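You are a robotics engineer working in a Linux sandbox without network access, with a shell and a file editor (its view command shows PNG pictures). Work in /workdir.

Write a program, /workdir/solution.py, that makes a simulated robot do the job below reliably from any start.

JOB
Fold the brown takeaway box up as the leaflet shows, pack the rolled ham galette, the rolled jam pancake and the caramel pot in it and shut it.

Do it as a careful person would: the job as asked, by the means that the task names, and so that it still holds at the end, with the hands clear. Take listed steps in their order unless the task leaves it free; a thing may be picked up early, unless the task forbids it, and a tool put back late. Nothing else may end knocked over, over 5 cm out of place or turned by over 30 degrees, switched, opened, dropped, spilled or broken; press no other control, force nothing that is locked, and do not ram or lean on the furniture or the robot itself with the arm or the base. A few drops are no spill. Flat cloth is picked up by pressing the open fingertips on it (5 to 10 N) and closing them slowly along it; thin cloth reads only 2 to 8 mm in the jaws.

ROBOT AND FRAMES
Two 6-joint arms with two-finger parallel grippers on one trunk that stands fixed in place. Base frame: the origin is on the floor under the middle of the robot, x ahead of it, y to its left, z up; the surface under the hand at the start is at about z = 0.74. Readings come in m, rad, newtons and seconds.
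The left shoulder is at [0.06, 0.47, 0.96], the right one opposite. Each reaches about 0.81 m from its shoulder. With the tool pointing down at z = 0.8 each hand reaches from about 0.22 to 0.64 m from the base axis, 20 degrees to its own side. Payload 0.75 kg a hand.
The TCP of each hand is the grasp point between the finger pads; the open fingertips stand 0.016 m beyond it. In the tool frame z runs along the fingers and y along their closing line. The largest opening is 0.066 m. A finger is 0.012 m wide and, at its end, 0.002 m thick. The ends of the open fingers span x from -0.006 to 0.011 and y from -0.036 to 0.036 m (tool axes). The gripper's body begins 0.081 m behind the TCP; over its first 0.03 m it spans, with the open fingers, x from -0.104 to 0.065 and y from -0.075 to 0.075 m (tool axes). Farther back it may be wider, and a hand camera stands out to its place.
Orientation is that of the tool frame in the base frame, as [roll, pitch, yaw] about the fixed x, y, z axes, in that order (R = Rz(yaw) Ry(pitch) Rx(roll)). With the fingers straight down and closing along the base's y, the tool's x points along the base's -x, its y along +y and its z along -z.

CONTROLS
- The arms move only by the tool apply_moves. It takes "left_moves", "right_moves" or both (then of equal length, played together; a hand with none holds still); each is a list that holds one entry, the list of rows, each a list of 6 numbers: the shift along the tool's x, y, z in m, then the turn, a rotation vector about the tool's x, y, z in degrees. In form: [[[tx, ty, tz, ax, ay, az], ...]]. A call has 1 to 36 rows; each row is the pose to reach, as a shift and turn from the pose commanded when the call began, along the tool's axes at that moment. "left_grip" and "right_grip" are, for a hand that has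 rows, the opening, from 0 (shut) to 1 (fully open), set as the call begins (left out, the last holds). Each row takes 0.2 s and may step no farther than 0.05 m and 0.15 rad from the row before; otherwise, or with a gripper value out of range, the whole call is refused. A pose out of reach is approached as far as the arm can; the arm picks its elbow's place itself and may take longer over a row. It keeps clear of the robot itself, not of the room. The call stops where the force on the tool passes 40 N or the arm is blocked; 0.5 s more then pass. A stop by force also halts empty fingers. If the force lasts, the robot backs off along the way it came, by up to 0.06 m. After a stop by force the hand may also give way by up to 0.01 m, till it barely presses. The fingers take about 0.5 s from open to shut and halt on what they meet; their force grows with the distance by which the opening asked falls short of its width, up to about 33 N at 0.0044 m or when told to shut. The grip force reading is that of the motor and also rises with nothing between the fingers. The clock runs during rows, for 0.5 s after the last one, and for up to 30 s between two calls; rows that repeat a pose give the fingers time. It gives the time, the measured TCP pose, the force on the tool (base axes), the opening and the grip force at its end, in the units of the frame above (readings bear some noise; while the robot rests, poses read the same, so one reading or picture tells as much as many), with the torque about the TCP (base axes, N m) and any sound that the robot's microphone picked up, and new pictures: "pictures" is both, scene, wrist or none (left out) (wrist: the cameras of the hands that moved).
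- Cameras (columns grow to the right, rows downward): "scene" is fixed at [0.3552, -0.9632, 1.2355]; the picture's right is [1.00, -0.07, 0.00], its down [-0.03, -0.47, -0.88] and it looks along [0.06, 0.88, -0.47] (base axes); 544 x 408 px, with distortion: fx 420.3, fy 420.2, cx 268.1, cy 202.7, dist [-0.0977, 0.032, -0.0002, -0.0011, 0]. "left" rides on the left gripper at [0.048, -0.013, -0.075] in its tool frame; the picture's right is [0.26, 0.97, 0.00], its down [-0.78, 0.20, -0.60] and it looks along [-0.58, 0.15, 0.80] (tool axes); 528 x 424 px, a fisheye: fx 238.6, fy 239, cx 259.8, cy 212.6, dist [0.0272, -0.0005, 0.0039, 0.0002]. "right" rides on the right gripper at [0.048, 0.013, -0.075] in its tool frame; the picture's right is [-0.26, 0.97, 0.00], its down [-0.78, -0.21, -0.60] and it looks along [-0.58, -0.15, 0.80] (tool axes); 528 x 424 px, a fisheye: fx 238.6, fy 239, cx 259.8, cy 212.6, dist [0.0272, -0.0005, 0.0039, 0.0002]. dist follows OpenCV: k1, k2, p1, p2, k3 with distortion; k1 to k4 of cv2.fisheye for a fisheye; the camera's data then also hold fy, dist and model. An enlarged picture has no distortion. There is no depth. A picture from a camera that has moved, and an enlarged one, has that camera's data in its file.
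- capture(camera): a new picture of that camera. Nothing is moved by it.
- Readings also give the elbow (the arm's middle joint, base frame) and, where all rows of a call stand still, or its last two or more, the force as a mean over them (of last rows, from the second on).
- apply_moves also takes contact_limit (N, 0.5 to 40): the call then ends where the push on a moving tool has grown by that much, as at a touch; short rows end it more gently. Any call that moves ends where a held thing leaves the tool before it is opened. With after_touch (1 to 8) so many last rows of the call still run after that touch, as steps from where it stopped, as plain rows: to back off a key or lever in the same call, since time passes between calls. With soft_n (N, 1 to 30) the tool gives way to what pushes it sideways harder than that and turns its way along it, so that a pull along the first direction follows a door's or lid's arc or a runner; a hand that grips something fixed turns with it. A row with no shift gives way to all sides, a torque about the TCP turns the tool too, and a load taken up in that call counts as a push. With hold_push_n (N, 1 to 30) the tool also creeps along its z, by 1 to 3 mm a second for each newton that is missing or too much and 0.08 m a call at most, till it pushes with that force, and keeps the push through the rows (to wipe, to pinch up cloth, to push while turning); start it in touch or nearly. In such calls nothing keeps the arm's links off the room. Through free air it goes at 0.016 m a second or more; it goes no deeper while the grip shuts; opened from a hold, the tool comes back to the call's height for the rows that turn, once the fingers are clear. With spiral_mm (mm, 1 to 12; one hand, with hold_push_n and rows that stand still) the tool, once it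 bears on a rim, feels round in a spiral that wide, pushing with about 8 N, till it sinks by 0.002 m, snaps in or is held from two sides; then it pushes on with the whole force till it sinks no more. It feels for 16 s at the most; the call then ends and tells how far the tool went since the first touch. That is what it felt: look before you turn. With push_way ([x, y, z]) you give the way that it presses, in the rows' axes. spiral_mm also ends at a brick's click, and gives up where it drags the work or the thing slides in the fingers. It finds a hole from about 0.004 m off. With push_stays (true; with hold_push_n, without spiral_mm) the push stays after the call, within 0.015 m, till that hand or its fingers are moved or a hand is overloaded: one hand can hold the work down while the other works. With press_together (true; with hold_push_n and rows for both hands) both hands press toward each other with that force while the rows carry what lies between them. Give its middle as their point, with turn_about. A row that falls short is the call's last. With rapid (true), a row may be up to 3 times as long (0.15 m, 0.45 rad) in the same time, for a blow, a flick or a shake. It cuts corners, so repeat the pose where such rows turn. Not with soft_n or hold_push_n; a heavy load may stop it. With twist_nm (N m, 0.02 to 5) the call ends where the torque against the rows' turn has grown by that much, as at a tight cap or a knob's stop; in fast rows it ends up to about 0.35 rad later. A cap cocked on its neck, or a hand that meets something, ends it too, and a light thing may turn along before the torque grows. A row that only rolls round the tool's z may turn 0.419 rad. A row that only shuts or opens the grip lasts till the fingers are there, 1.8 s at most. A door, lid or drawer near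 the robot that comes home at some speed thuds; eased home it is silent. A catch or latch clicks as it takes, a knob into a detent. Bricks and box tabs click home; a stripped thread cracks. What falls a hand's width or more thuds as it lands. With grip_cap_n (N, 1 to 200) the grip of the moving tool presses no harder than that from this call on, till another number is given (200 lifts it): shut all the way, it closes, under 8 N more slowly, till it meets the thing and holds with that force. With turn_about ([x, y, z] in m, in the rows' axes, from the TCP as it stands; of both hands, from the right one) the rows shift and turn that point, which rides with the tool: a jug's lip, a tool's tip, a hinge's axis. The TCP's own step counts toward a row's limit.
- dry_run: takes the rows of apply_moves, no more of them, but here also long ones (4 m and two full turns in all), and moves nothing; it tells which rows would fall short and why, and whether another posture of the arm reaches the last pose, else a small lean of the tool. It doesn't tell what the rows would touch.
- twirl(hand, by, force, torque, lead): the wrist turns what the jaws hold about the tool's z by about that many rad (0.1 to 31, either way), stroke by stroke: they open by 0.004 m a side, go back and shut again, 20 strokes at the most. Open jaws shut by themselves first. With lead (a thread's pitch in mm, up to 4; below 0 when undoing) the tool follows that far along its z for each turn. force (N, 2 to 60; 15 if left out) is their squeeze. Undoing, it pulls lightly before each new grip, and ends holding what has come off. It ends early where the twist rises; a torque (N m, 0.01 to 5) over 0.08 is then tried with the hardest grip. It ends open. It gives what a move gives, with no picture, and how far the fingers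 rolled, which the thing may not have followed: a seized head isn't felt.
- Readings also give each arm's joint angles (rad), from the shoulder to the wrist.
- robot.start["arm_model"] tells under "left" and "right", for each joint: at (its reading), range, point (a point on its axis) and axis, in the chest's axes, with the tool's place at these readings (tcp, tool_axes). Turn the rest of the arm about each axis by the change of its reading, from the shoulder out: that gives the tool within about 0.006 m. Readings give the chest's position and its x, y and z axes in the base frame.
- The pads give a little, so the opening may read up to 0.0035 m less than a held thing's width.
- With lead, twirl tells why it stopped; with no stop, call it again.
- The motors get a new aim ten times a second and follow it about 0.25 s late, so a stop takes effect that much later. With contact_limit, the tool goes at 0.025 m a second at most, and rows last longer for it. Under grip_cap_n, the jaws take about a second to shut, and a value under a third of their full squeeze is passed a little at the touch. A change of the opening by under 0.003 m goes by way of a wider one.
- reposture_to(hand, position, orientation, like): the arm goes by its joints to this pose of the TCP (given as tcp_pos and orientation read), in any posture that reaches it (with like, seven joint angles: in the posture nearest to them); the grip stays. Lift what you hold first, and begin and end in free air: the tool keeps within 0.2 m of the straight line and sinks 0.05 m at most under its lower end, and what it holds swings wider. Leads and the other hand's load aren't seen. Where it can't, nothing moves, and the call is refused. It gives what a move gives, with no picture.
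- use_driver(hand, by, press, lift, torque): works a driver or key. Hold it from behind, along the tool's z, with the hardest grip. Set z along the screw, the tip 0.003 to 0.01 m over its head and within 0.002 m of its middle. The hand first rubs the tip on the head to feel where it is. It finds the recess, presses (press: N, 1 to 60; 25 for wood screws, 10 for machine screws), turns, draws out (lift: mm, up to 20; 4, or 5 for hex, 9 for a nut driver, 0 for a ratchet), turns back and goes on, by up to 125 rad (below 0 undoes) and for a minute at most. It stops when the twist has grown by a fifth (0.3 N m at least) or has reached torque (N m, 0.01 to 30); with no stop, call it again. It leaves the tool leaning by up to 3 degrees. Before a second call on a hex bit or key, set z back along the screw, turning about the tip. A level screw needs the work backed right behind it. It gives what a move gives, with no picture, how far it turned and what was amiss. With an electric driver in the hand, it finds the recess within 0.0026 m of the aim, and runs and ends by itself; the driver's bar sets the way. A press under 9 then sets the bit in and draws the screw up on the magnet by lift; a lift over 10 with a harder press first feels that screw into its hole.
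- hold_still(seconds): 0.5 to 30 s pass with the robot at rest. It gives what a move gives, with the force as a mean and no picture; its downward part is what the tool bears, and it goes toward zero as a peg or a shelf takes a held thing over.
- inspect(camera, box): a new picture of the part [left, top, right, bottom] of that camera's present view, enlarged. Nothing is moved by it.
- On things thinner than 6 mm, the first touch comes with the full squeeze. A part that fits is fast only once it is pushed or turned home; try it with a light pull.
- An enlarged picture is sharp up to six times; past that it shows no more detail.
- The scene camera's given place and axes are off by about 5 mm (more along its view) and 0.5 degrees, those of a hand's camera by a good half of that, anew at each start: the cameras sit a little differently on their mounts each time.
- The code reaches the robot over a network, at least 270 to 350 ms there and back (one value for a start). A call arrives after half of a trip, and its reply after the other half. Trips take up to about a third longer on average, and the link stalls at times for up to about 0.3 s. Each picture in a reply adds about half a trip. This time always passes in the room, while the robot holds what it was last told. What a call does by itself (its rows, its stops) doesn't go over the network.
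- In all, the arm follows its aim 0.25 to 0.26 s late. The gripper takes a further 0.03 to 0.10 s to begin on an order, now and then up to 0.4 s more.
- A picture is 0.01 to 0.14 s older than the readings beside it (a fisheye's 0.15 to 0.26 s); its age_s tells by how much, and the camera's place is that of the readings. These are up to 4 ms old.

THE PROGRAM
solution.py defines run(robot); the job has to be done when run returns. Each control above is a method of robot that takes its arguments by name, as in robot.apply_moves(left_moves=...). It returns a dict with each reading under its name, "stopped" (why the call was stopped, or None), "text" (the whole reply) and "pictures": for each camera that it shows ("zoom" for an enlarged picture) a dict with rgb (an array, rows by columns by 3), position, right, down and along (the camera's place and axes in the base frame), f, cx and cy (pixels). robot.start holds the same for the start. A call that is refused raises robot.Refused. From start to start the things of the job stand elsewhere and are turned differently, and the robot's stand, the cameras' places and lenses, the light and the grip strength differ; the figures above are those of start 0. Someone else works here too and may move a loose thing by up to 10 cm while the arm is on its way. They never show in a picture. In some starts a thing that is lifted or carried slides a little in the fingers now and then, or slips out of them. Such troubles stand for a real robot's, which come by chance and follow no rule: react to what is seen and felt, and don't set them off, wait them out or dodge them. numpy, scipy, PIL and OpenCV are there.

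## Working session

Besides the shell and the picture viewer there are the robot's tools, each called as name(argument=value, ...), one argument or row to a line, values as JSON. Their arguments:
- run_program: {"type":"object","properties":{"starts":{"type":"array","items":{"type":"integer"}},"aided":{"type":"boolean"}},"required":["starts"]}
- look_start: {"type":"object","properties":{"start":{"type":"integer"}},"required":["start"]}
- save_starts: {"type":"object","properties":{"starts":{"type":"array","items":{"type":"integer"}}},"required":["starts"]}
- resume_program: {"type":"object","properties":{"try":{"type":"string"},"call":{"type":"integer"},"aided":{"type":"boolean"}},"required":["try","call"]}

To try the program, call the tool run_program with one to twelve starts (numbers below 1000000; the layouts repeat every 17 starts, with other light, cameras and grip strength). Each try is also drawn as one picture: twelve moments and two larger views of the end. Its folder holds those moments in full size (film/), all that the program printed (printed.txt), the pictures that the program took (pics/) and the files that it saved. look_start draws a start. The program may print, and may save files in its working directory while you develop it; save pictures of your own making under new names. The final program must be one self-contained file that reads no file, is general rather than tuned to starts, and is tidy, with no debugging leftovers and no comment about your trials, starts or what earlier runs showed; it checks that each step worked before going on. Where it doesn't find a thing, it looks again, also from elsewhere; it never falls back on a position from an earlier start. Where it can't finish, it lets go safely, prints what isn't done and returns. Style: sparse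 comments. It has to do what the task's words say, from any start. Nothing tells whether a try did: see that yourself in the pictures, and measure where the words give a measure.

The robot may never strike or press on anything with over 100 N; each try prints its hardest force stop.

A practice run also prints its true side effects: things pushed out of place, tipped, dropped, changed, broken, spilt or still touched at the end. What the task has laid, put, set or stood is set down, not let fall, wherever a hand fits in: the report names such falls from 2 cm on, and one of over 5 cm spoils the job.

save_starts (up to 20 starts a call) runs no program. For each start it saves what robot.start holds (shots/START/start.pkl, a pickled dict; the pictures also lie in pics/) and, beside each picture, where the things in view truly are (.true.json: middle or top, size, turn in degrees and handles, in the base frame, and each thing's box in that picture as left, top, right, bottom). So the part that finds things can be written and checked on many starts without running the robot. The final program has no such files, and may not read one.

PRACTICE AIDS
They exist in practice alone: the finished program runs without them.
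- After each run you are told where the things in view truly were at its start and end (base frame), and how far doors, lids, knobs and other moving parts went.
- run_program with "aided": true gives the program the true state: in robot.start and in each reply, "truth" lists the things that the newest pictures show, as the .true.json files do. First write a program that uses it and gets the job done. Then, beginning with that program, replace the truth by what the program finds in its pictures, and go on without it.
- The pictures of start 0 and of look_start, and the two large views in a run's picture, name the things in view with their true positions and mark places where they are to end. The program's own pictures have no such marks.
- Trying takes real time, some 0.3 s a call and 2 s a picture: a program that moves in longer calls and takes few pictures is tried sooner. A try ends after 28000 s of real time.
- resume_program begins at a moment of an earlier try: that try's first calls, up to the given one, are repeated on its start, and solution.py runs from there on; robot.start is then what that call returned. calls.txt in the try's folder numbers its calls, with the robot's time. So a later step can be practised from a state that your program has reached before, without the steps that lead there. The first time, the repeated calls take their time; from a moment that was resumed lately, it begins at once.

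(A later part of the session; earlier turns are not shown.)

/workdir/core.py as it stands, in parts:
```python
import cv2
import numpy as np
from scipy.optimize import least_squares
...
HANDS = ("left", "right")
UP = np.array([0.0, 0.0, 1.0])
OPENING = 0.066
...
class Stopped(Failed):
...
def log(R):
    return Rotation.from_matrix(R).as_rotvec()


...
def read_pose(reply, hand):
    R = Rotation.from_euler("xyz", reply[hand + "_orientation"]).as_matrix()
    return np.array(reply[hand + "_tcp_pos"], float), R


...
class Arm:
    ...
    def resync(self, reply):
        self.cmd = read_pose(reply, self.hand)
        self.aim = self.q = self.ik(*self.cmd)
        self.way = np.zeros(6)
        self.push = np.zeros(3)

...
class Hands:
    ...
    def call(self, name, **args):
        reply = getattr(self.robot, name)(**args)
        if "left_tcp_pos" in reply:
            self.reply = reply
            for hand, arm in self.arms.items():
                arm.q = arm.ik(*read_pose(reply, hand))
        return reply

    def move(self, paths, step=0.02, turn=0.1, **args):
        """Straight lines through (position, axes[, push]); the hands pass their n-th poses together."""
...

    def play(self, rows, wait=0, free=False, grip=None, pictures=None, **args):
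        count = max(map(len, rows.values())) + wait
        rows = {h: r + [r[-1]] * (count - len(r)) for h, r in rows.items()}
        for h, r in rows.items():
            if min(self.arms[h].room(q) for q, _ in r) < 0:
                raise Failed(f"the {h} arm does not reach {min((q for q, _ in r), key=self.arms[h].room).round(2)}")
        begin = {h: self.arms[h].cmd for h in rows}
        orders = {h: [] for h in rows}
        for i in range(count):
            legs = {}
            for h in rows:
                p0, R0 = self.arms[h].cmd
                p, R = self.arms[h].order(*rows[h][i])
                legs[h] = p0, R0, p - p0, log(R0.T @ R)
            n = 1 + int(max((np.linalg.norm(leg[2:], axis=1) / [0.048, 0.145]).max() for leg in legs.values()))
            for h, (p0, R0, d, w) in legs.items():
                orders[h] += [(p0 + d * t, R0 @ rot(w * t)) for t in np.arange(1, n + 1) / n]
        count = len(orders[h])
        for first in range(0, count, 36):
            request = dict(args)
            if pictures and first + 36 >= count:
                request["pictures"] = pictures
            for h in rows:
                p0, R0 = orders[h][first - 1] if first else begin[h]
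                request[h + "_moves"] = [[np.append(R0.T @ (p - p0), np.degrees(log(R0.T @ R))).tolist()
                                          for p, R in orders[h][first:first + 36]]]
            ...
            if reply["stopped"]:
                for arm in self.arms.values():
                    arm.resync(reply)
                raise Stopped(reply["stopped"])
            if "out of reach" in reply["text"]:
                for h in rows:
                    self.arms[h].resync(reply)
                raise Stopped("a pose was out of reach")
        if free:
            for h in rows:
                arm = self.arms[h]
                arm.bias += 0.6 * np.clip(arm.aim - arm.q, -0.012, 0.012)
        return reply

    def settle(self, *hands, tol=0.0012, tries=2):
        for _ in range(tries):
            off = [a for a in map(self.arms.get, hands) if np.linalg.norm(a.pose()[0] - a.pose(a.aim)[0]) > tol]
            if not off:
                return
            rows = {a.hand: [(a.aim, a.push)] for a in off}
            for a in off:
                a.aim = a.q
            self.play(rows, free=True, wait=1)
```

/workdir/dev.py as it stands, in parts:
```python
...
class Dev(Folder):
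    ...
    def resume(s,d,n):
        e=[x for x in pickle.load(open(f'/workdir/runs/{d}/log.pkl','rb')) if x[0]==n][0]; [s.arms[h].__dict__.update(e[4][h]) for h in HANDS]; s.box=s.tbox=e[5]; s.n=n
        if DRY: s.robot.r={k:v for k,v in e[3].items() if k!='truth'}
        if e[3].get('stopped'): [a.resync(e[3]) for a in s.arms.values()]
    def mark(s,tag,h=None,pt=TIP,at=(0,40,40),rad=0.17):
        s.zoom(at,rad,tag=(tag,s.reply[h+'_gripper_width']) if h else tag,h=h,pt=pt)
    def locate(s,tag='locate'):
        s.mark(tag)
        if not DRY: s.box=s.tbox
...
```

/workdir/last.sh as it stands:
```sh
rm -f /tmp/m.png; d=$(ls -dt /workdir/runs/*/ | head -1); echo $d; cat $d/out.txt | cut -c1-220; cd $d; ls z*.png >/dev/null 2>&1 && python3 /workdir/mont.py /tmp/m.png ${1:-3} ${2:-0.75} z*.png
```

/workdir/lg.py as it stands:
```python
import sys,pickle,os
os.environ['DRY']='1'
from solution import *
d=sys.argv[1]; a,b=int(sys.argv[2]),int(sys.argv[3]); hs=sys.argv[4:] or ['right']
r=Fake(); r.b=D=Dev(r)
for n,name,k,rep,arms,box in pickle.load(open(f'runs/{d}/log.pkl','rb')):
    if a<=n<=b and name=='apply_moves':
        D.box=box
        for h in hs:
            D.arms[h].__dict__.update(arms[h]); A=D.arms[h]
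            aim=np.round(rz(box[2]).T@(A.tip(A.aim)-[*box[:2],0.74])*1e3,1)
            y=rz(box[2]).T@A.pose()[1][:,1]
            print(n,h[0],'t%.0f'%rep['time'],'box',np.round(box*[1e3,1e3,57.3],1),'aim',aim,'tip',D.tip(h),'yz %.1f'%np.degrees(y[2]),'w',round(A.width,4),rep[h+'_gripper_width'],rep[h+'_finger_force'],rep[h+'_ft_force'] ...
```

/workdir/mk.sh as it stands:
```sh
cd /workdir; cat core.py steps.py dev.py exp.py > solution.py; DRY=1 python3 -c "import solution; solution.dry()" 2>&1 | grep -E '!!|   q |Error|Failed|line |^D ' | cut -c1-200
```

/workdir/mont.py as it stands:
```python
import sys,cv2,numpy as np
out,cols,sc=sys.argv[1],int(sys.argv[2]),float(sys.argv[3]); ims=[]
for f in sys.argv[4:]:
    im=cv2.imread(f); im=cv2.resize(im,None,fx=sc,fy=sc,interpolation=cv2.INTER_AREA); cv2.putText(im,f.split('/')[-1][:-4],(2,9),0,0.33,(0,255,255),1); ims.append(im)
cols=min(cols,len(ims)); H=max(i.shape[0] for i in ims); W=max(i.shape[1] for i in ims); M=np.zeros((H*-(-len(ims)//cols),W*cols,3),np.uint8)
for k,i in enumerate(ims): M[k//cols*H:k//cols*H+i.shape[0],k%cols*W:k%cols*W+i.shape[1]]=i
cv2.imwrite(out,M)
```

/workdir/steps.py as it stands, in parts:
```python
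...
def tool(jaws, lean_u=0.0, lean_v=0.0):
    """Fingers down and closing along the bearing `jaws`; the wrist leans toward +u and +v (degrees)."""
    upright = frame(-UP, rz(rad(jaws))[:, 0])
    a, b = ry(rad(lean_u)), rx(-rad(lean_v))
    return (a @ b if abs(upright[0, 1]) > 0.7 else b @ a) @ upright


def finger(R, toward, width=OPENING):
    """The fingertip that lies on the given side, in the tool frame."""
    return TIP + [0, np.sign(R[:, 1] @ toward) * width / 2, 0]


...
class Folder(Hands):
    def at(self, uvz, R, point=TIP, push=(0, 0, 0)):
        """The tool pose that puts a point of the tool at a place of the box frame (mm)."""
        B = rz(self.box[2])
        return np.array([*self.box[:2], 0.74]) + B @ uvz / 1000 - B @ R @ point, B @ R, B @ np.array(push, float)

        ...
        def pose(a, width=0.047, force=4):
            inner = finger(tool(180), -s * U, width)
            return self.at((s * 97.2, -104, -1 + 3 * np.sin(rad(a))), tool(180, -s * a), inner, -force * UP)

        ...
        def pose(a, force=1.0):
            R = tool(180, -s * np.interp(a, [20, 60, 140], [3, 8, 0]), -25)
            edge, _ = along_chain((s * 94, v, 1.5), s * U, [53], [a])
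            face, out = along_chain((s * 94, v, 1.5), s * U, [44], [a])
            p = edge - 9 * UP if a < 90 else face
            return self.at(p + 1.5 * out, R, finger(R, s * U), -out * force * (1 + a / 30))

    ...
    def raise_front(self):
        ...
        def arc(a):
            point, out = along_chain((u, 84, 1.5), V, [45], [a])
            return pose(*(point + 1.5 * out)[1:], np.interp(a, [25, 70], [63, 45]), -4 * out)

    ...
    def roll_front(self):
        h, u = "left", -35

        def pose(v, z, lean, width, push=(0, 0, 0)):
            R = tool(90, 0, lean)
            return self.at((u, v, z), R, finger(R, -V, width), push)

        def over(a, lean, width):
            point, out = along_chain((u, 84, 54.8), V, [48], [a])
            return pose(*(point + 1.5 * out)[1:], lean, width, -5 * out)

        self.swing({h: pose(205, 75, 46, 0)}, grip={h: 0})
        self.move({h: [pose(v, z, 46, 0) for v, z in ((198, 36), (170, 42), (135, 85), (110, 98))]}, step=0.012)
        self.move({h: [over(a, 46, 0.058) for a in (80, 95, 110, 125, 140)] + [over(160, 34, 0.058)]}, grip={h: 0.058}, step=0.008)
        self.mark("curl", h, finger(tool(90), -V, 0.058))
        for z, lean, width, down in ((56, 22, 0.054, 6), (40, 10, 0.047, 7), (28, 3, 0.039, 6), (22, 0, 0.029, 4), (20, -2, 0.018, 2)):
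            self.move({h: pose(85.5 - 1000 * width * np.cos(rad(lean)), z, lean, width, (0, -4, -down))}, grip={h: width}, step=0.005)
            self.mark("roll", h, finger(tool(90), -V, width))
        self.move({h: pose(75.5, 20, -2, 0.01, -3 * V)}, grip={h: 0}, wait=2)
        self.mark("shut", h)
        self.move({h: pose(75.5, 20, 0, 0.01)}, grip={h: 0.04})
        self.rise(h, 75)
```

View /tmp/m.png

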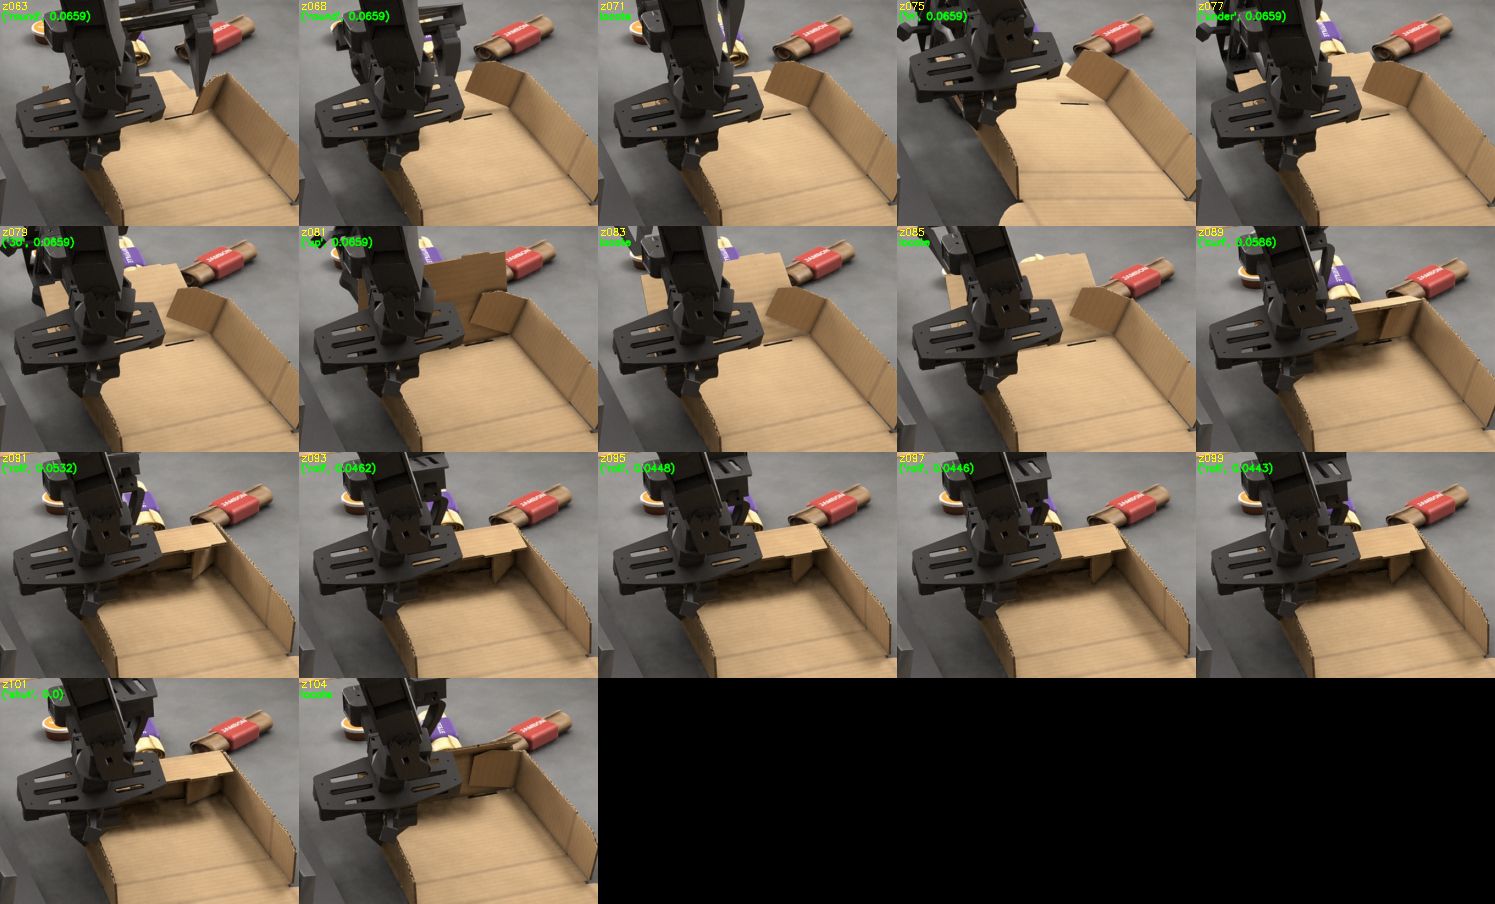

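```bash
cd /workdir
python3 - <<'E'
s=open('steps.py').read()
s=s.replace('''        for z, lean, width, down in ((56, 22, 0.054, 6), (40''','''        for _ in range(4):
            self.move({h: pose(35.5, 58, 22, 0.054, (0, -2, -6))}, grip={h: 0.054}, step=0.005)
            self.mark("down", h, finger(tool(90), -V, 0.054))
            self.move({h: pose(37, 68, 26, 0.054, (0, -2, -4))}, step=0.005)
            self.mark("up", h, finger(tool(90), -V, 0.054))
        for z, lean, width, down in ((56, 22, 0.054, 6), (40''')
open('steps.py','w').write(s)
E
cat > exp.py <<'E'
START=12
def go(b):
    b.resume('038_start12',85); h='right'
    b.move({h:b.at((-94,0,4),tool(180,4,-28),push=-10*UP)})
    b.roll_front(); b.locate()
E
sh mk.sh; python3 lg.py 038_start12 84 84
```

```text
  !! 90 roll_front:self.move({h: pose(35.5, 58, 22, 0.054, (0, -2, -6 {'arms': 8}
  !! 91 roll_front:self.move({h: pose(37, 68, 26, 0.054, (0, -2, -4)) {'arms': 12}
  !! 92 roll_front:self.move({h: pose(35.5, 58, 22, 0.054, (0, -2, -6 {'arms': 8}
  !! 93 roll_front:self.move({h: pose(37, 68, 26, 0.054, (0, -2, -4)) {'arms': 12}
  !! 94 roll_front:self.move({h: pose(35.5, 58, 22, 0.054, (0, -2, -6 {'arms': 8}
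  !! 95 roll_front:self.move({h: pose(37, 68, 26, 0.054, (0, -2, -4)) {'arms': 12}
  !! 96 roll_front:self.move({h: pose(35.5, 58, 22, 0.054, (0, -2, -6 {'arms': 8}
  !! 97 roll_front:self.move({h: pose(37, 68, 26, 0.054, (0, -2, -4)) {'arms': 12}
  !! 98 roll_front:self.move({h: pose(85.5 - 1000 * width * np.cos(ra {'arms': 7}
  !! 99 roll_front:self.move({h: pose(85.5 - 1000 * width * np.cos(ra {'arms': 1}
  !! 100 roll_front:self.move({h: pose(85.5 - 1000 * width * np.cos(ra {'arms': 3}
  !! 101 roll_front:self.move({h: pose(85.5 - 1000 * width * np.cos(ra {'arms': 5}
  !! 102 roll_front:self.move({h: pose(85.5 - 1000 * width * np.cos(ra {'arms': 8}
  !! 103 roll_front:self.move({h: pose(75.5, 20, -2, 0.01, -3 * V)}, g {'arms': 10}
  !! 104 roll_front:self.move({h: pose(75.5, 20, 0, 0.01)}, grip={h: 0 {'arms': 10}
  !! 105 rise:self.move({hand: (p + UP * max(0.74 + height / 100 {'arms': 0}Traceback (most recent call last):
  File "/workdir/lg.py", line 13, in <module>
    print(n,h[0],'t%.0f'%rep['time'],'box',np.round(box*[1e3,1e3,57.3],1),'aim',aim,'tip',D.tip(h),'yz %.1f'%np.degrees(y[2]),'w',round(A.width,4),rep[h+'_gripper_width'],rep[h+'_finger_force'],rep[h+'_ft_force'])
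                                                                                          ~~~~~^^^
  File "/workdir/solution.py", line 519, in tip
    p,R=s.arms[h].pose(); return np.round(rz(s.tbox[2]).T@(p+R@pt-[*s.tbox[:2],0.74])*1e3,1)
                                             ~~~~~~^^^
TypeError: 'NoneType' object is not subscriptable
```

resume_program(
  try="038_start12",
  call=85,
  aided=true,
)

```text
start 12: the program ran to its end; ended at 199 s after 28 calls; force stops 0; side effects: crepe box front is still touched; crepe box inner is still touched; crepe box right side is still touched; picture: runs/039_start12/film.png
truly, at the start (base frame, m): brown takeaway box middle [0.4, -0.122, 0.741], turned 179.0 degrees; rolled ham galette middle [0.539, 0.119, 0.752], turned 26.0 degrees; brown takeaway box inside top [0.4, -0.124, 0.743], turned 179.0 degrees; rolled jam pancake middle [0.425, 0.163, 0.752], turned -98.0 degrees; caramel pot middle [0.336, 0.225, 0.749], turned 149.0 degrees; brown takeaway box inner wall middle [0.402, 0.048, 0.741], turned to -0.0 degrees (shut 90.0, open 0.0); brown takeaway box wall top middle [0.402, 0.019, 0.741], turned to -0.0 degrees (shut 90.0, open 0.0); brown takeaway box front wall middle [0.401, -0.011, 0.741], turned to -0.0 degrees (shut 90.0, open 0.0); brown takeaway box right front ear middle [0.281, -0.01, 0.741], turned to -0.0 degrees (shut 90.0, open 0.0); brown takeaway box right side middle [0.279, -0.12, 0.741], turned to 0.0 degrees (shut 90.0, open 0.0); brown takeaway box left front ear middle [0.522, -0.014, 0.741], turned to -0.0 degrees (shut 90.0, open 0.0); brown takeaway box right back ear middle [0.278, -0.23, 0.741], turned to 0.0 degrees (shut 90.0, open 0.0);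 brown takeaway box back wall middle [0.398, -0.233, 0.741], turned to -0.0 degrees (shut 90.0, open 0.0); brown takeaway box right lid wing middle [0.287, -0.34, 0.741], turned to 0.0 degrees (shut 90.0, open 0.0); brown takeaway box left side middle [0.52, -0.124, 0.741], turned to 0.0 degrees (shut 90.0, open 0.0); brown takeaway box lid middle [0.397, -0.338, 0.741], turned to 0.0 degrees (shut 90.0, open 0.0)
truly, at the end (base frame, m): brown takeaway box middle [0.372, -0.072, 0.741], turned 178.0 degrees; rolled ham galette middle [0.539, 0.119, 0.752], turned 26.0 degrees; brown takeaway box inside top [0.372, -0.074, 0.743], turned 178.0 degrees; rolled jam pancake middle [0.425, 0.163, 0.752], turned -98.0 degrees; caramel pot middle [0.336, 0.225, 0.749], turned 149.0 degrees; brown takeaway box right side middle [0.279, -0.068, 0.768], turned to 91.6 degrees (shut 90.0, open 0.0); brown takeaway box right front ear middle [0.312, 0.012, 0.767], turned to 89.6 degrees (shut 90.0, open 0.0); brown takeaway box inner wall middle [0.375, -0.006, 0.774], turned to 83.0 degrees (shut 90.0, open 0.0); brown takeaway box front wall middle [0.376, 0.012, 0.768], turned to 89.5 degrees (shut 90.0, open 0.0); brown takeaway box wall top middle [0.376, 0.009, 0.796], turned to 68.9 degrees (shut 90.0, open 0.0); brown takeaway box right back ear middle [0.274, -0.178, 0.768], turned to -0.9 degrees (shut 90.0, open 0.0); brown takeaway box left front ear middle [0.441, 0.005, 0.769], turned to 91.1 degrees (shut 90.0, open 0.0); brown takeaway box back wall middle [0.367, -0.183, 0.741], turned to 0.0 degrees (shut 90.0, open 0.0); brown takeaway box left side middle [0.467, -0.076, 0.768], turned to 87.5 degrees (shut 90.0, open 0.0); brown takeaway box right lid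 wing middle [0.253, -0.287, 0.742], turned to 0.2 degrees (shut 90.0, open 0.0); brown takeaway box left back ear middle [0.463, -0.186, 0.768], turned to -0.7 degrees (shut 90.0, open 0.0)
truly, parts that move: brown takeaway box inner wall turns from 90 (shut) to 0 (open) degrees: -0 at the start, -0 to 83 on the way, 83 at the end; brown takeaway box wall top turns from 90 (shut) to 0 (open) degrees: -0 at the start, -0 to 68.9 on the way, 68.9 at the end; brown takeaway box front wall turns from 90 (shut) to 0 (open) degrees: -0 at the start, -0 to 90.6 on the way, 89.5 at the end; brown takeaway box right front ear turns from 90 (shut) to 0 (open) degrees: -0 at the start, -1 to 145.9 on the way, 89.6 at the end; brown takeaway box right side turns from 90 (shut) to 0 (open) degrees: 0 at the start, 0 to 92 on the way, 91.6 at the end; brown takeaway box left front ear turns from 90 (shut) to 0 (open) degrees: -0 at the start, -0.7 to 130.2 on the way, 91.1 at the end; brown takeaway box right back ear turns from 90 (shut) to 0 (open) degrees: 0 at the start, -1 to 0 on the way, -0.9 at the end; brown takeaway box back wall turns from 90 (shut) to 0 (open) degrees: -0 at the start, -0 to 0.4 on the way, 0 at the end
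```

```bash
cd /workdir && sh last.sh 6 0.5 | grep -v '!!'
```

```text
/workdir/runs/039_start12/
#90 t176 ('curl', 0.0589) {'Sn': 92, 'T': 56, 'I': 14, 'F': 90, 'EFn': 90, 'EBn': -1, 'EFp': 117, 'Sp': 71, 'EBp': -1} box [369.2 -70.2  -1. ] [-33.4  38.4  72.6] [-6.1, 6.9, 7.0]
#92 t178 ('down', 0.0535) {'Sn': 92, 'T': 65, 'I': 20, 'F': 91, 'EFn': 90, 'EBn': -1, 'EFp': 128, 'Sp': 80, 'EBp': -1} box [369.2 -70.   -1.1] [-33.1  35.7  60.9] [-10.0, 14.8, 13.0]
#94 t180 ('up', 0.054) {'Sn': 92, 'T': 62, 'I': 16, 'F': 90, 'EFn': 90, 'EBn': -1, 'EFp': 116, 'Sp': 79, 'EBp': -1} box [369.2 -70.   -1.1] [-33.1  37.3  66.4] [9.2, -10.1, -3.4]
#96 t182 ('down', 0.054) {'Sn': 92, 'T': 66, 'I': 25, 'F': 90, 'EFn': 90, 'EBn': -1, 'EFp': 118, 'Sp': 85, 'EBp': -1} box [369.2 -70.   -1.1] [-32.9  35.9  56.6] [-7.3, 10.8, 8.1]
#98 t183 ('up', 0.054) {'Sn': 92, 'I': 18, 'T': 60, 'F': 90, 'EFn': 90, 'EBn': -1, 'EFp': 104, 'Sp': 82, 'EBp': -1} box [369.2 -70.   -1.1] [-33.   37.2  66.7] [8.0, -11.5, -2.7]
#100 t185 ('down', 0.0543) {'Sn': 92, 'T': 66, 'I': 26, 'F': 90, 'EFn': 90, 'EBn': -1, 'EFp': 104, 'Sp': 85, 'EBp': -1} box [369.2 -70.   -1.1] [-33.   35.9  56. ] [-5.9, 8.5, 6.7]
#102 t187 ('up', 0.054) {'Sn': 92, 'I': 19, 'T': 60, 'F': 90, 'EFn': 90, 'EBn': -1, 'EFp': 97, 'Sp': 83, 'EBp': -1} box [369.8 -70.   -1.1] [-33.7  37.6  66.9] [9.2, -10.5, -3.0]
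#104 t189 ('down', 0.054) {'Sn': 92, 'T': 66, 'I': 29, 'EFn': 90, 'F': 90, 'EBn': -1, 'EFp': 97, 'Sp': 85, 'EBp': -1} box [369.8 -69.6  -1. ] [-33.6  35.6  54.5] [-6.2, 9.4, 6.2]
#106 t191 ('up', 0.054) {'Sn': 92, 'T': 60, 'I': 21, 'EFn': 90, 'F': 90, 'EBn': -1, 'EFp': 96, 'Sp': 85, 'EBp': -1} box [369.8 -69.4  -1. ] [-33.9  36.2  64.1] [8.9, -9.4, -3.7]
#108 t192 ('roll', 0.054) {'Sn': 92, 'T': 65, 'I': 31, 'EFn': 90, 'F': 90, 'EBn': -1, 'EFp': 97, 'Sp': 85, 'EBp': -1} box [369.8 -69.   -1.1] [-34.   35.   52.9] [-6.9, 10.9, 6.0]
#110 t195 ('roll', 0.0473) {'Sn': 92, 'I': 52, 'T': 66, 'F': 90, 'EFn': 90, 'EFp': 94, 'EBn': -1, 'Sp': 86, 'EBp': -1} box [370.  -69.   -1.3] [-33.4  38.3  36.5] [-6.2, 11.3, 6.7]
#112 t197 ('roll', 0.0386) {'Sn': 92, 'EFn': 90, 'I': 71, 'F': 90, 'T': 68, 'EBn': -1, 'EFp': 93, 'Sp': 87, 'EBp': -1} box [370.2 -70.   -1.8] [-36.9  46.1  23.8] [-9.7, 13.7, 6.0]
   >> stopped in row 2 (left hand): the held thing left the tool; the commanded pose is now the measured one
EXC Stopped('stopped in row 2 (left hand): the held thing left the tool; the commanded pose is now the measured one') ['go:b.roll_front(); b.locate()', 'roll_front:self.move({h: pose(85.5 - 1000 * width * np.cos(rad(lean
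```

```bash
cd /workdir
sed -i 's/D.box=box/D.box=D.tbox=box/' lg.py
python3 - <<'E'
s=open('core.py').read()
a=s.index("        count = len(orders[h])"); b=s.index("        if free:")
s=s[:a]+'''        for h, width in (grip or {}).items():
            self.arms[h].width = width
            args[h + "_grip"] = float(np.clip(width / OPENING, 0, 1))
        reply = self.send(begin, orders, **args)
'''+s[b:]
s=s.replace("def play(self, rows, wait=0, free=False, grip=None, pictures=None, **args):","def play(self, rows, wait=0, free=False, grip=None, **args):")
s=s.replace("    def settle(",'''    def send(self, begin, orders, carrying=False, pictures=None, **args):
        """Card that leaves the fingers while it is folded is no reason to stop, unless it was being carried."""
        for _ in range(12):
            request = dict(args)
            last = max(map(len, orders.values())) <= 36
            if pictures and last:
                request["pictures"] = pictures
            for h, (p0, R0) in begin.items():
                request[h + "_moves"] = [[np.append(R0.T @ (p - p0), np.degrees(log(R0.T @ R))).tolist()
                                          for p, R in orders[h][:36]]]
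            reply = self.call("apply_moves", **request)
            stop = reply["stopped"]
            if stop and "held thing" in stop and not carrying:
                row = re.search(r"row (\\d+)", stop)
                done = max(int(row[1]) - 2, 0) if row else len(orders[h][:36]) - 1
                orders = {h: orders.get(h, [arm.cmd] * max(map(len, orders.values())))[done:] for h, arm in self.arms.items()}
                begin = {h: read_pose(reply, h) for h in HANDS}
            elif stop or "out of reach" in reply["text"]:
                for h in HANDS if stop else orders:
                    self.arms[h].resync(reply)
                raise Stopped(stop or "a pose was out of reach")
            elif last:
                return reply
            else:
                begin = {h: o[35] for h, o in orders.items()}
                orders = {h: o[36:] for h, o in orders.items()}
        for arm in self.arms.values():
            arm.resync(reply)
        raise Stopped("a move kept stopping")

    def settle(''')
s=s.replace("import cv2\n","import re\n\nimport cv2\n",1)
open('core.py','w').write(s)
s=open('steps.py').read()
s=s.replace('''        for _ in range(4):
            self.move({h: pose(35.5, 58, 22, 0.054, (0, -2, -6))}, grip={h: 0.054}, step=0.005)
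            self.mark("down", h, finger(tool(90), -V, 0.054))
            self.move({h: pose(37, 68, 26, 0.054, (0, -2, -4))}, step=0.005)
            self.mark("up", h, finger(tool(90), -V, 0.054))
''','''        rock = [pose(35.5, 58, 22, 0.054, (0, -2, -6)), pose(37, 68, 26, 0.054, (0, -2, -4))]
        self.move({h: rock * 5}, grip={h: 0.054}, step=0.003)
''').replace('h, u = "left", -35','h, u = "left", -15')
open('steps.py','w').write(s)
E
sh mk.sh
```

```text
  !! 98 rise:self.move({hand: (p + UP * max(0.74 + height / 100 {'arms': 11}
```

resume_program(
  try="038_start12",
  call=85,
  aided=true,
)

```text
start 12: the program ran to its end; ended at 199 s after 21 calls; force stops 0; side effects: crepe box inner is still touched; crepe box right side is still touched; picture: runs/040_start12/film.png
truly, at the start (base frame, m): brown takeaway box middle [0.4, -0.122, 0.741], turned 179.0 degrees; rolled ham galette middle [0.539, 0.119, 0.752], turned 26.0 degrees; brown takeaway box inside top [0.4, -0.124, 0.743], turned 179.0 degrees; rolled jam pancake middle [0.425, 0.163, 0.752], turned -98.0 degrees; caramel pot middle [0.336, 0.225, 0.749], turned 149.0 degrees; brown takeaway box inner wall middle [0.402, 0.048, 0.741], turned to -0.0 degrees (shut 90.0, open 0.0); brown takeaway box wall top middle [0.402, 0.019, 0.741], turned to -0.0 degrees (shut 90.0, open 0.0); brown takeaway box front wall middle [0.401, -0.011, 0.741], turned to -0.0 degrees (shut 90.0, open 0.0); brown takeaway box right front ear middle [0.281, -0.01, 0.741], turned to -0.0 degrees (shut 90.0, open 0.0); brown takeaway box right side middle [0.279, -0.12, 0.741], turned to 0.0 degrees (shut 90.0, open 0.0); brown takeaway box left front ear middle [0.522,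 -0.014, 0.741], turned to -0.0 degrees (shut 90.0, open 0.0); brown takeaway box right back ear middle [0.278, -0.23, 0.741], turned to 0.0 degrees (shut 90.0, open 0.0); brown takeaway box back wall middle [0.398, -0.233, 0.741], turned to -0.0 degrees (shut 90.0, open 0.0); brown takeaway box right lid wing middle [0.287, -0.34, 0.741], turned to 0.0 degrees (shut 90.0, open 0.0); brown takeaway box left side middle [0.52, -0.124, 0.741], turned to 0.0 degrees (shut 90.0, open 0.0); brown takeaway box lid middle [0.397, -0.338, 0.741], turned to 0.0 degrees (shut 90.0, open 0.0)
truly, at the end (base frame, m): brown takeaway box middle [0.372, -0.073, 0.741], turned 177.0 degrees; rolled ham galette middle [0.539, 0.119, 0.752], turned 26.0 degrees; brown takeaway box inside top [0.372, -0.075, 0.743], turned 177.0 degrees; rolled jam pancake middle [0.425, 0.163, 0.752], turned -98.0 degrees; caramel pot middle [0.336, 0.225, 0.749], turned 149.0 degrees; brown takeaway box right side middle [0.279, -0.068, 0.768], turned to 92.0 degrees (shut 90.0, open 0.0); brown takeaway box inner wall middle [0.378, 0.028, 0.826], turned to 2.6 degrees (shut 90.0, open 0.0); brown takeaway box wall top middle [0.377, 0.024, 0.797], turned to 3.0 degrees (shut 90.0, open 0.0); brown takeaway box front wall middle [0.377, 0.017, 0.767], turned to 76.7 degrees (shut 90.0, open 0.0); brown takeaway box right front ear middle [0.313, 0.011, 0.767], turned to 89.5 degrees (shut 90.0, open 0.0); brown takeaway box right back ear middle [0.273, -0.178, 0.768], turned to -0.9 degrees (shut 90.0, open 0.0); brown takeaway box left front ear middle [0.457, 0.007, 0.778], turned to 82.8 degrees (shut 90.0, open 0.0); brown takeaway box back wall middle [0.366, -0.184, 0.742], turned to 0.1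 degrees (shut 90.0, open 0.0); brown takeaway box left side middle [0.478, -0.079, 0.765], turned to 62.9 degrees (shut 90.0, open 0.0); brown takeaway box right lid wing middle [0.251, -0.287, 0.742], turned to 0.2 degrees (shut 90.0, open 0.0); brown takeaway box left back ear middle [0.473, -0.189, 0.765], turned to -0.7 degrees (shut 90.0, open 0.0)
truly, parts that move: brown takeaway box inner wall turns from 90 (shut) to 0 (open) degrees: -0 at the start, -2.3 to 2.6 on the way, 2.6 at the end; brown takeaway box wall top turns from 90 (shut) to 0 (open) degrees: -0 at the start, -2.8 to 3 on the way, 3 at the end; brown takeaway box front wall turns from 90 (shut) to 0 (open) degrees: -0 at the start, -0 to 90.3 on the way, 76.7 at the end; brown takeaway box right front ear turns from 90 (shut) to 0 (open) degrees: -0 at the start, -0 to 90 on the way, 89.5 at the end; brown takeaway box right side turns from 90 (shut) to 0 (open) degrees: 0 at the start, 0 to 92 on the way, 92 at the end; brown takeaway box left front ear turns from 90 (shut) to 0 (open) degrees: -0 at the start, -0 to 89.9 on the way, 82.8 at the end; brown takeaway box right back ear turns from 90 (shut) to 0 (open) degrees: 0 at the start, -1 to 0 on the way, -0.9 at the end; brown takeaway box back wall turns from 90 (shut) to 0 (open) degrees: -0 at the start, -0 to 0.2 on the way, 0.1 at the end
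```

```bash
cd /workdir && sh last.sh 4 0.6 | grep -v '!!'
```

```text
/workdir/runs/040_start12/
#90 t176 ('curl', 0.0578) {'Sn': 92, 'T': 1, 'I': 1, 'F': 74, 'EFn': 90, 'EFp': 82, 'EBn': -1, 'Sp': 63, 'EBp': -1} box [369.2 -70.   -1.1] [-13.8  44.9  63.4] [-7.9, 11.6, 4.1]
#93 t185 ('roll', 0.0543) {'Sn': 92, 'T': 1, 'F': 76, 'I': 1, 'EFn': 89, 'EFp': 82, 'EBn': -1, 'Sp': 63, 'EBp': -1} box [369.8 -70.   -1.1] [-13.6  41.1  46.5] [-8.8, 13.1, 3.3]
#95 t187 ('roll', 0.0478) {'Sn': 92, 'F': 76, 'T': 1, 'I': 1, 'EFn': 89, 'EFp': 83, 'EBn': -1, 'Sp': 63, 'EBp': -1} box [370.  -70.   -1.3] [-13.9  44.8  29.1] [-8.1, 14.7, 2.9]
#97 t189 ('roll', 0.0394) {'Sn': 92, 'F': 86, 'T': 2, 'I': 2, 'EFn': 90, 'EFp': 88, 'EBn': -1, 'Sp': 63, 'EBp': -1} box [370.  -70.   -1.3] [-13.7  48.5  23.8] [-9.4, 15.7, 7.6]
#99 t191 ('roll', 0.0297) {'Sn': 92, 'F': 89, 'EFn': 90, 'EFp': 89, 'EBn': -1, 'Sp': 63, 'EBp': -1} box [370.  -70.   -1.3] [-12.5  56.7  22.2] [-7.9, 15.0, 7.5]
#101 t193 ('roll', 0.0181) {'Sn': 92, 'F': 88, 'T': -1, 'I': -1, 'EFn': 90, 'EFp': 88, 'EBn': -1, 'Sp': 63, 'EBp': -1} box [371.  -71.2  -2.1] [-12.7  69.2  21.6] [-8.7, 15.7, 4.3]
#103 t195 ('shut', 0.0022) {'Sn': 92, 'F': 90, 'T': -3, 'I': -2, 'EFn': 90, 'EFp': 90, 'EBn': -1, 'Sp': 63, 'EBp': -1} box [372.2 -73.   -3.1] [-13.1  83.9  22.6] [15.4, -16.2, -6.0]
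#106 t198 locate {'Sn': 92, 'I': 3, 'T': 3, 'F': 77, 'EFn': 90, 'EBn': -1, 'EFp': 83, 'Sp': 63, 'EBp': -1} box [372.2 -73.   -3.1]
```

View /tmp/m.png

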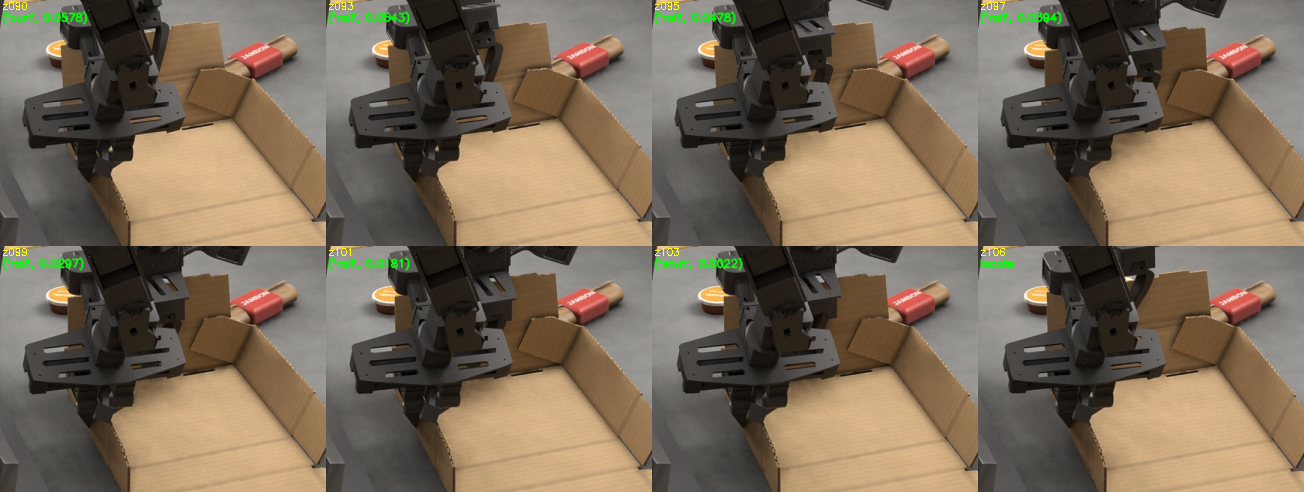

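```bash
cd /workdir && python3 - <<'E'
s=open('steps.py').read()
s=s.replace("((198, 36), (170, 42), (135, 85), (110, 98))","((198, 36), (165, 42), (140, 58))").replace("""[over(a, 46, 0.058) for a in (80, 95, 110, 125, 140)]""","""[pose(118, 79, 46, 0.058)] + [over(a, 46, 0.058) for a in (65, 80, 95, 110, 125, 140)]""").replace("V, [48], [a])","V, [45], [a])")
open('steps.py','w').write(s)
E
sh mk.sh
```

```text
  !! 98 rise:self.move({hand: (p + UP * max(0.74 + height / 100 {'arms': 11}
```

resume_program(
  try="038_start12",
  call=85,
  aided=true,
)

```text
start 12: the program ran to its end; ended at 202 s after 23 calls; force stops 0; side effects: crepe box right side is still touched; picture: runs/041_start12/film.png
truly, at the start (base frame, m): brown takeaway box middle [0.4, -0.122, 0.741], turned 179.0 degrees; rolled ham galette middle [0.539, 0.119, 0.752], turned 26.0 degrees; brown takeaway box inside top [0.4, -0.124, 0.743], turned 179.0 degrees; rolled jam pancake middle [0.425, 0.163, 0.752], turned -98.0 degrees; caramel pot middle [0.336, 0.225, 0.749], turned 149.0 degrees; brown takeaway box inner wall middle [0.402, 0.048, 0.741], turned to -0.0 degrees (shut 90.0, open 0.0); brown takeaway box wall top middle [0.402, 0.019, 0.741], turned to -0.0 degrees (shut 90.0, open 0.0); brown takeaway box front wall middle [0.401, -0.011, 0.741], turned to -0.0 degrees (shut 90.0, open 0.0); brown takeaway box right front ear middle [0.281, -0.01, 0.741], turned to -0.0 degrees (shut 90.0, open 0.0); brown takeaway box right side middle [0.279, -0.12, 0.741], turned to 0.0 degrees (shut 90.0, open 0.0); brown takeaway box left front ear middle [0.522, -0.014, 0.741], turned to -0.0 degrees (shut 90.0, open 0.0); brown takeaway box right back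 ear middle [0.278, -0.23, 0.741], turned to 0.0 degrees (shut 90.0, open 0.0); brown takeaway box back wall middle [0.398, -0.233, 0.741], turned to -0.0 degrees (shut 90.0, open 0.0); brown takeaway box right lid wing middle [0.287, -0.34, 0.741], turned to 0.0 degrees (shut 90.0, open 0.0); brown takeaway box left side middle [0.52, -0.124, 0.741], turned to 0.0 degrees (shut 90.0, open 0.0); brown takeaway box lid middle [0.397, -0.338, 0.741], turned to 0.0 degrees (shut 90.0, open 0.0)
truly, at the end (base frame, m): brown takeaway box middle [0.373, -0.072, 0.741], turned 177.0 degrees; rolled ham galette middle [0.539, 0.119, 0.752], turned 26.0 degrees; brown takeaway box inside top [0.373, -0.074, 0.743], turned 177.0 degrees; rolled jam pancake middle [0.425, 0.163, 0.752], turned -98.0 degrees; caramel pot middle [0.336, 0.225, 0.749], turned 149.0 degrees; brown takeaway box right side middle [0.28, -0.068, 0.768], turned to 92.0 degrees (shut 90.0, open 0.0); brown takeaway box inner wall middle [0.378, 0.022, 0.802], turned to 60.3 degrees (shut 90.0, open 0.0); brown takeaway box wall top middle [0.379, 0.045, 0.787], turned to 39.3 degrees (shut 90.0, open 0.0); brown takeaway box front wall middle [0.378, 0.029, 0.762], turned to 51.5 degrees (shut 90.0, open 0.0); brown takeaway box right front ear middle [0.313, 0.012, 0.767], turned to 89.4 degrees (shut 90.0, open 0.0); brown takeaway box right back ear middle [0.275, -0.178, 0.768], turned to -0.9 degrees (shut 90.0, open 0.0); brown takeaway box left front ear middle [0.452, 0.013, 0.775], turned to 74.4 degrees (shut 90.0, open 0.0); brown takeaway box back wall middle [0.368, -0.183, 0.741], turned to 0.1 degrees (shut 90.0, open 0.0); brown takeaway box left side middle [0.475, -0.077, 0.767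], turned to 73.0 degrees (shut 90.0, open 0.0); brown takeaway box right lid wing middle [0.254, -0.286, 0.742], turned to 0.2 degrees (shut 90.0, open 0.0); brown takeaway box left back ear middle [0.47, -0.186, 0.767], turned to -0.7 degrees (shut 90.0, open 0.0)
truly, parts that move: brown takeaway box inner wall turns from 90 (shut) to 0 (open) degrees: -0 at the start, -0 to 111.2 on the way, 60.3 at the end; brown takeaway box wall top turns from 90 (shut) to 0 (open) degrees: -0 at the start, -0 to 69.7 on the way, 39.3 at the end; brown takeaway box front wall turns from 90 (shut) to 0 (open) degrees: -0 at the start, -0 to 90.5 on the way, 51.5 at the end; brown takeaway box right front ear turns from 90 (shut) to 0 (open) degrees: -0 at the start, -0 to 90.1 on the way, 89.4 at the end; brown takeaway box right side turns from 90 (shut) to 0 (open) degrees: 0 at the start, 0 to 92 on the way, 92 at the end; brown takeaway box left front ear turns from 90 (shut) to 0 (open) degrees: -0 at the start, -0 to 117.2 on the way, 74.4 at the end; brown takeaway box right back ear turns from 90 (shut) to 0 (open) degrees: 0 at the start, -1 to 0 on the way, -0.9 at the end; brown takeaway box back wall turns from 90 (shut) to 0 (open) degrees: -0 at the start, -0 to 0.2 on the way, 0.1 at the end
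```

```bash
cd /workdir && sh last.sh 4 0.6 | grep -v '!!'
```

```text
/workdir/runs/041_start12/
#90 t176 ('curl', 0.0578) {'Sn': 92, 'T': 57, 'I': 14, 'F': 90, 'EFn': 90, 'EFp': 117, 'EBn': -1, 'Sp': 71, 'EBp': -1} box [369.2 -70.   -1.1] [-12.8  41.6  71.2] [-6.8, 9.1, 8.3]
#93 t185 ('roll', 0.054) {'Sn': 92, 'T': 66, 'I': 29, 'F': 90, 'EFn': 90, 'EFp': 102, 'EBn': -1, 'Sp': 86, 'EBp': -1} box [369.8 -70.   -1.1] [-13.2  35.1  54.6] [-7.9, 10.8, 8.0]
#95 t187 ('roll', 0.0473) {'Sn': 92, 'I': 52, 'T': 67, 'F': 90, 'EFn': 90, 'EFp': 94, 'EBn': -1, 'Sp': 86, 'EBp': -1} box [369.8 -70.   -1.1] [-12.9  39.2  37. ] [-6.9, 11.1, 6.3]
#97 t189 ('roll', 0.0389) {'Sn': 92, 'I': 70, 'F': 90, 'T': 68, 'EFn': 90, 'EFp': 93, 'EBn': -1, 'Sp': 87, 'EBp': -1} box [370.  -70.2  -1.5] [-16.5  46.   23.9] [-5.8, 7.1, 5.1]
   >> stopped in row 2 (left hand): the held thing left the tool; the commanded pose is now the measured one
#100 t192 ('roll', 0.0292) {'Sn': 92, 'I': 83, 'F': 90, 'T': 70, 'EFn': 90, 'EFp': 91, 'EBn': -1, 'Sp': 88, 'EBp': -1} box [371.6 -72.   -2.4] [-17.4  56.8  18.2] [6.7, -8.6, 0.7]
   >> stopped in row 2 (left hand): the held thing left the tool; the commanded pose is now the measured one
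#103 t196 ('roll', 0.0213) {'Sn': 92, 'I': 102, 'F': 90, 'T': 67, 'EFn': 90, 'EFp': 91, 'EBn': -1, 'Sp': 88, 'EBp': -1} box [372.8 -72.   -2.4] [-20.2  67.2  19. ] [-7.3, 10.1, 2.4]
#105 t198 ('shut', 0.0084) {'Sn': 92, 'I': 111, 'F': 90, 'T': 69, 'EFn': 90, 'EFp': 90, 'EBn': -1, 'Sp': 88, 'EBp': -1} box [373.  -72.2  -2.7] [-21.6  80.8  19.7] [14.7, -19.0, -9.8]
#108 t201 locate {'Sn': 92, 'I': 60, 'T': 39, 'F': 52, 'EFn': 89, 'EBn': -1, 'EFp': 74, 'Sp': 73, 'EBp': -1} box [373.2 -72.   -2.4]
```

View /tmp/m.png

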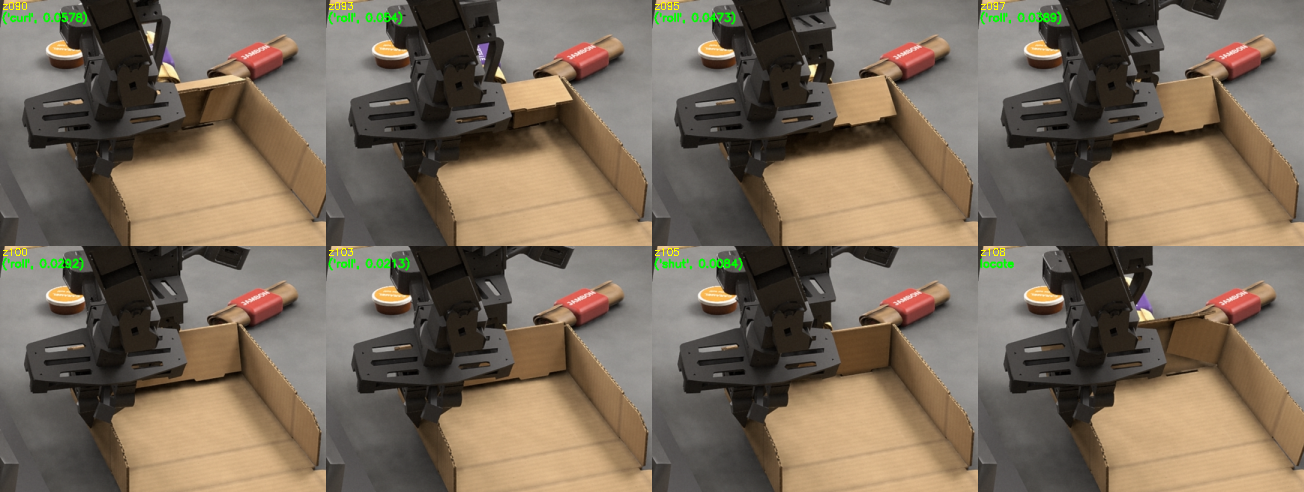

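```bash
cd /workdir && python3 - <<'E'
s=open('steps.py').read()
s=s.replace('''        self.move({h: rock * 5}, grip={h: 0.054}, step=0.003)
        for z, lean, width, down in ((56, 22, 0.054, 6), (40,''','''        self.move({h: rock * 5 + [pose(35.5, 52, 20, 0.054, (0, -2, -6))]}, grip={h: 0.054}, step=0.003)
        self.mark("rocked", h, finger(tool(90), -V, 0.054))
        self.move({"right": self.at((-94, 0, 4), tool(180, -2, -28), push=-12 * UP)})
        self.mark("eased", h, finger(tool(90), -V, 0.054))
        for z, lean, width, down in ((40,''')
s=s.replace('''        self.mark("shut", h)
''','''        self.mark("shut", h)
        self.move({h: pose(75.5, 17, -2, 0.01, -12 * UP)}, wait=1)
        self.mark("pressed", h)
''')
open('steps.py','w').write(s)
E
sh mk.sh
```

```text
  !! 91 roll_front:self.move({"right": self.at((-94, 0, 4), tool(180, {'rplat': 13}
```

resume_program(
  try="038_start12",
  call=85,
  aided=true,
)

```text
start 12: the program ran to its end; ended at 205 s after 25 calls; force stops 0; side effects: crepe box right side is still touched; picture: runs/042_start12/film.png
truly, at the start (base frame, m): brown takeaway box middle [0.4, -0.122, 0.741], turned 179.0 degrees; rolled ham galette middle [0.539, 0.119, 0.752], turned 26.0 degrees; brown takeaway box inside top [0.4, -0.124, 0.743], turned 179.0 degrees; rolled jam pancake middle [0.425, 0.163, 0.752], turned -98.0 degrees; caramel pot middle [0.336, 0.225, 0.749], turned 149.0 degrees; brown takeaway box inner wall middle [0.402, 0.048, 0.741], turned to -0.0 degrees (shut 90.0, open 0.0); brown takeaway box wall top middle [0.402, 0.019, 0.741], turned to -0.0 degrees (shut 90.0, open 0.0); brown takeaway box front wall middle [0.401, -0.011, 0.741], turned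 to -0.0 degrees (shut 90.0, open 0.0); brown takeaway box right front ear middle [0.281, -0.01, 0.741], turned to -0.0 degrees (shut 90.0, open 0.0); brown takeaway box right side middle [0.279, -0.12, 0.741], turned to 0.0 degrees (shut 90.0, open 0.0); brown takeaway box left front ear middle [0.522, -0.014, 0.741], turned to -0.0 degrees (shut 90.0, open 0.0); brown takeaway box right back ear middle [0.278, -0.23, 0.741], turned to 0.0 degrees (shut 90.0, open 0.0); brown takeaway box back wall middle [0.398, -0.233, 0.741], turned to -0.0 degrees (shut 90.0, open 0.0); brown takeaway box right lid wing middle [0.287, -0.34, 0.741], turned to 0.0 degrees (shut 90.0, open 0.0); brown takeaway box left side middle [0.52, -0.124, 0.741], turned to 0.0 degrees (shut 90.0, open 0.0); brown takeaway box lid middle [0.397, -0.338, 0.741], turned to 0.0 degrees (shut 90.0, open 0.0)
truly, at the end (base frame, m): brown takeaway box middle [0.37, -0.073, 0.742], turned 178.0 degrees; rolled ham galette middle [0.539, 0.119, 0.752], turned 26.0 degrees; brown takeaway box inside top [0.37, -0.075, 0.744], turned 178.0 degrees; rolled jam pancake middle [0.425, 0.163, 0.752], turned -98.0 degrees; caramel pot middle [0.336, 0.225, 0.749], turned 149.0 degrees; brown takeaway box right side middle [0.275, -0.07, 0.768], turned to 88.4 degrees (shut 90.0, open 0.0); brown takeaway box wall top middle [0.373, 0.008, 0.796], turned to 74.2 degrees (shut 90.0, open 0.0); brown takeaway box inner wall middle [0.373, 0.004, 0.771], turned to 104.7 degrees (shut 90.0, open 0.0); brown takeaway box front wall middle [0.373, 0.011, 0.769], turned to 89.7 degrees (shut 90.0, open 0.0); brown takeaway box right front ear middle [0.308, 0.01, 0.769], turned to 89.6 degrees (shut 90.0,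 open 0.0); brown takeaway box right back ear middle [0.27, -0.18, 0.768], turned to -0.9 degrees (shut 90.0, open 0.0); brown takeaway box left front ear middle [0.438, 0.005, 0.77], turned to 89.6 degrees (shut 90.0, open 0.0); brown takeaway box back wall middle [0.366, -0.184, 0.743], turned to 0.2 degrees (shut 90.0, open 0.0); brown takeaway box left side middle [0.464, -0.077, 0.77], turned to 88.5 degrees (shut 90.0, open 0.0); brown takeaway box right lid wing middle [0.252, -0.289, 0.742], turned to 0.2 degrees (shut 90.0, open 0.0); brown takeaway box left back ear middle [0.461, -0.187, 0.77], turned to -0.7 degrees (shut 90.0, open 0.0)
truly, parts that move: brown takeaway box inner wall turns from 90 (shut) to 0 (open) degrees: -0 at the start, -0 to 109.4 on the way, 104.7 at the end; brown takeaway box wall top turns from 90 (shut) to 0 (open) degrees: -0 at the start, -0 to 93.1 on the way, 74.2 at the end; brown takeaway box front wall turns from 90 (shut) to 0 (open) degrees: -0 at the start, -0 to 90.5 on the way, 89.7 at the end; brown takeaway box right front ear turns from 90 (shut) to 0 (open) degrees: -0 at the start, -0 to 90.1 on the way, 89.6 at the end; brown takeaway box right side turns from 90 (shut) to 0 (open) degrees: 0 at the start, 0 to 92 on the way, 88.4 at the end; brown takeaway box left front ear turns from 90 (shut) to 0 (open) degrees: -0 at the start, -0 to 117.2 on the way, 89.6 at the end; brown takeaway box right back ear turns from 90 (shut) to 0 (open) degrees: 0 at the start, -1 to 0 on the way, -0.9 at the end; brown takeaway box back wall turns from 90 (shut) to 0 (open) degrees: -0 at the start, -0 to 0.7 on the way, 0.2 at the end
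```

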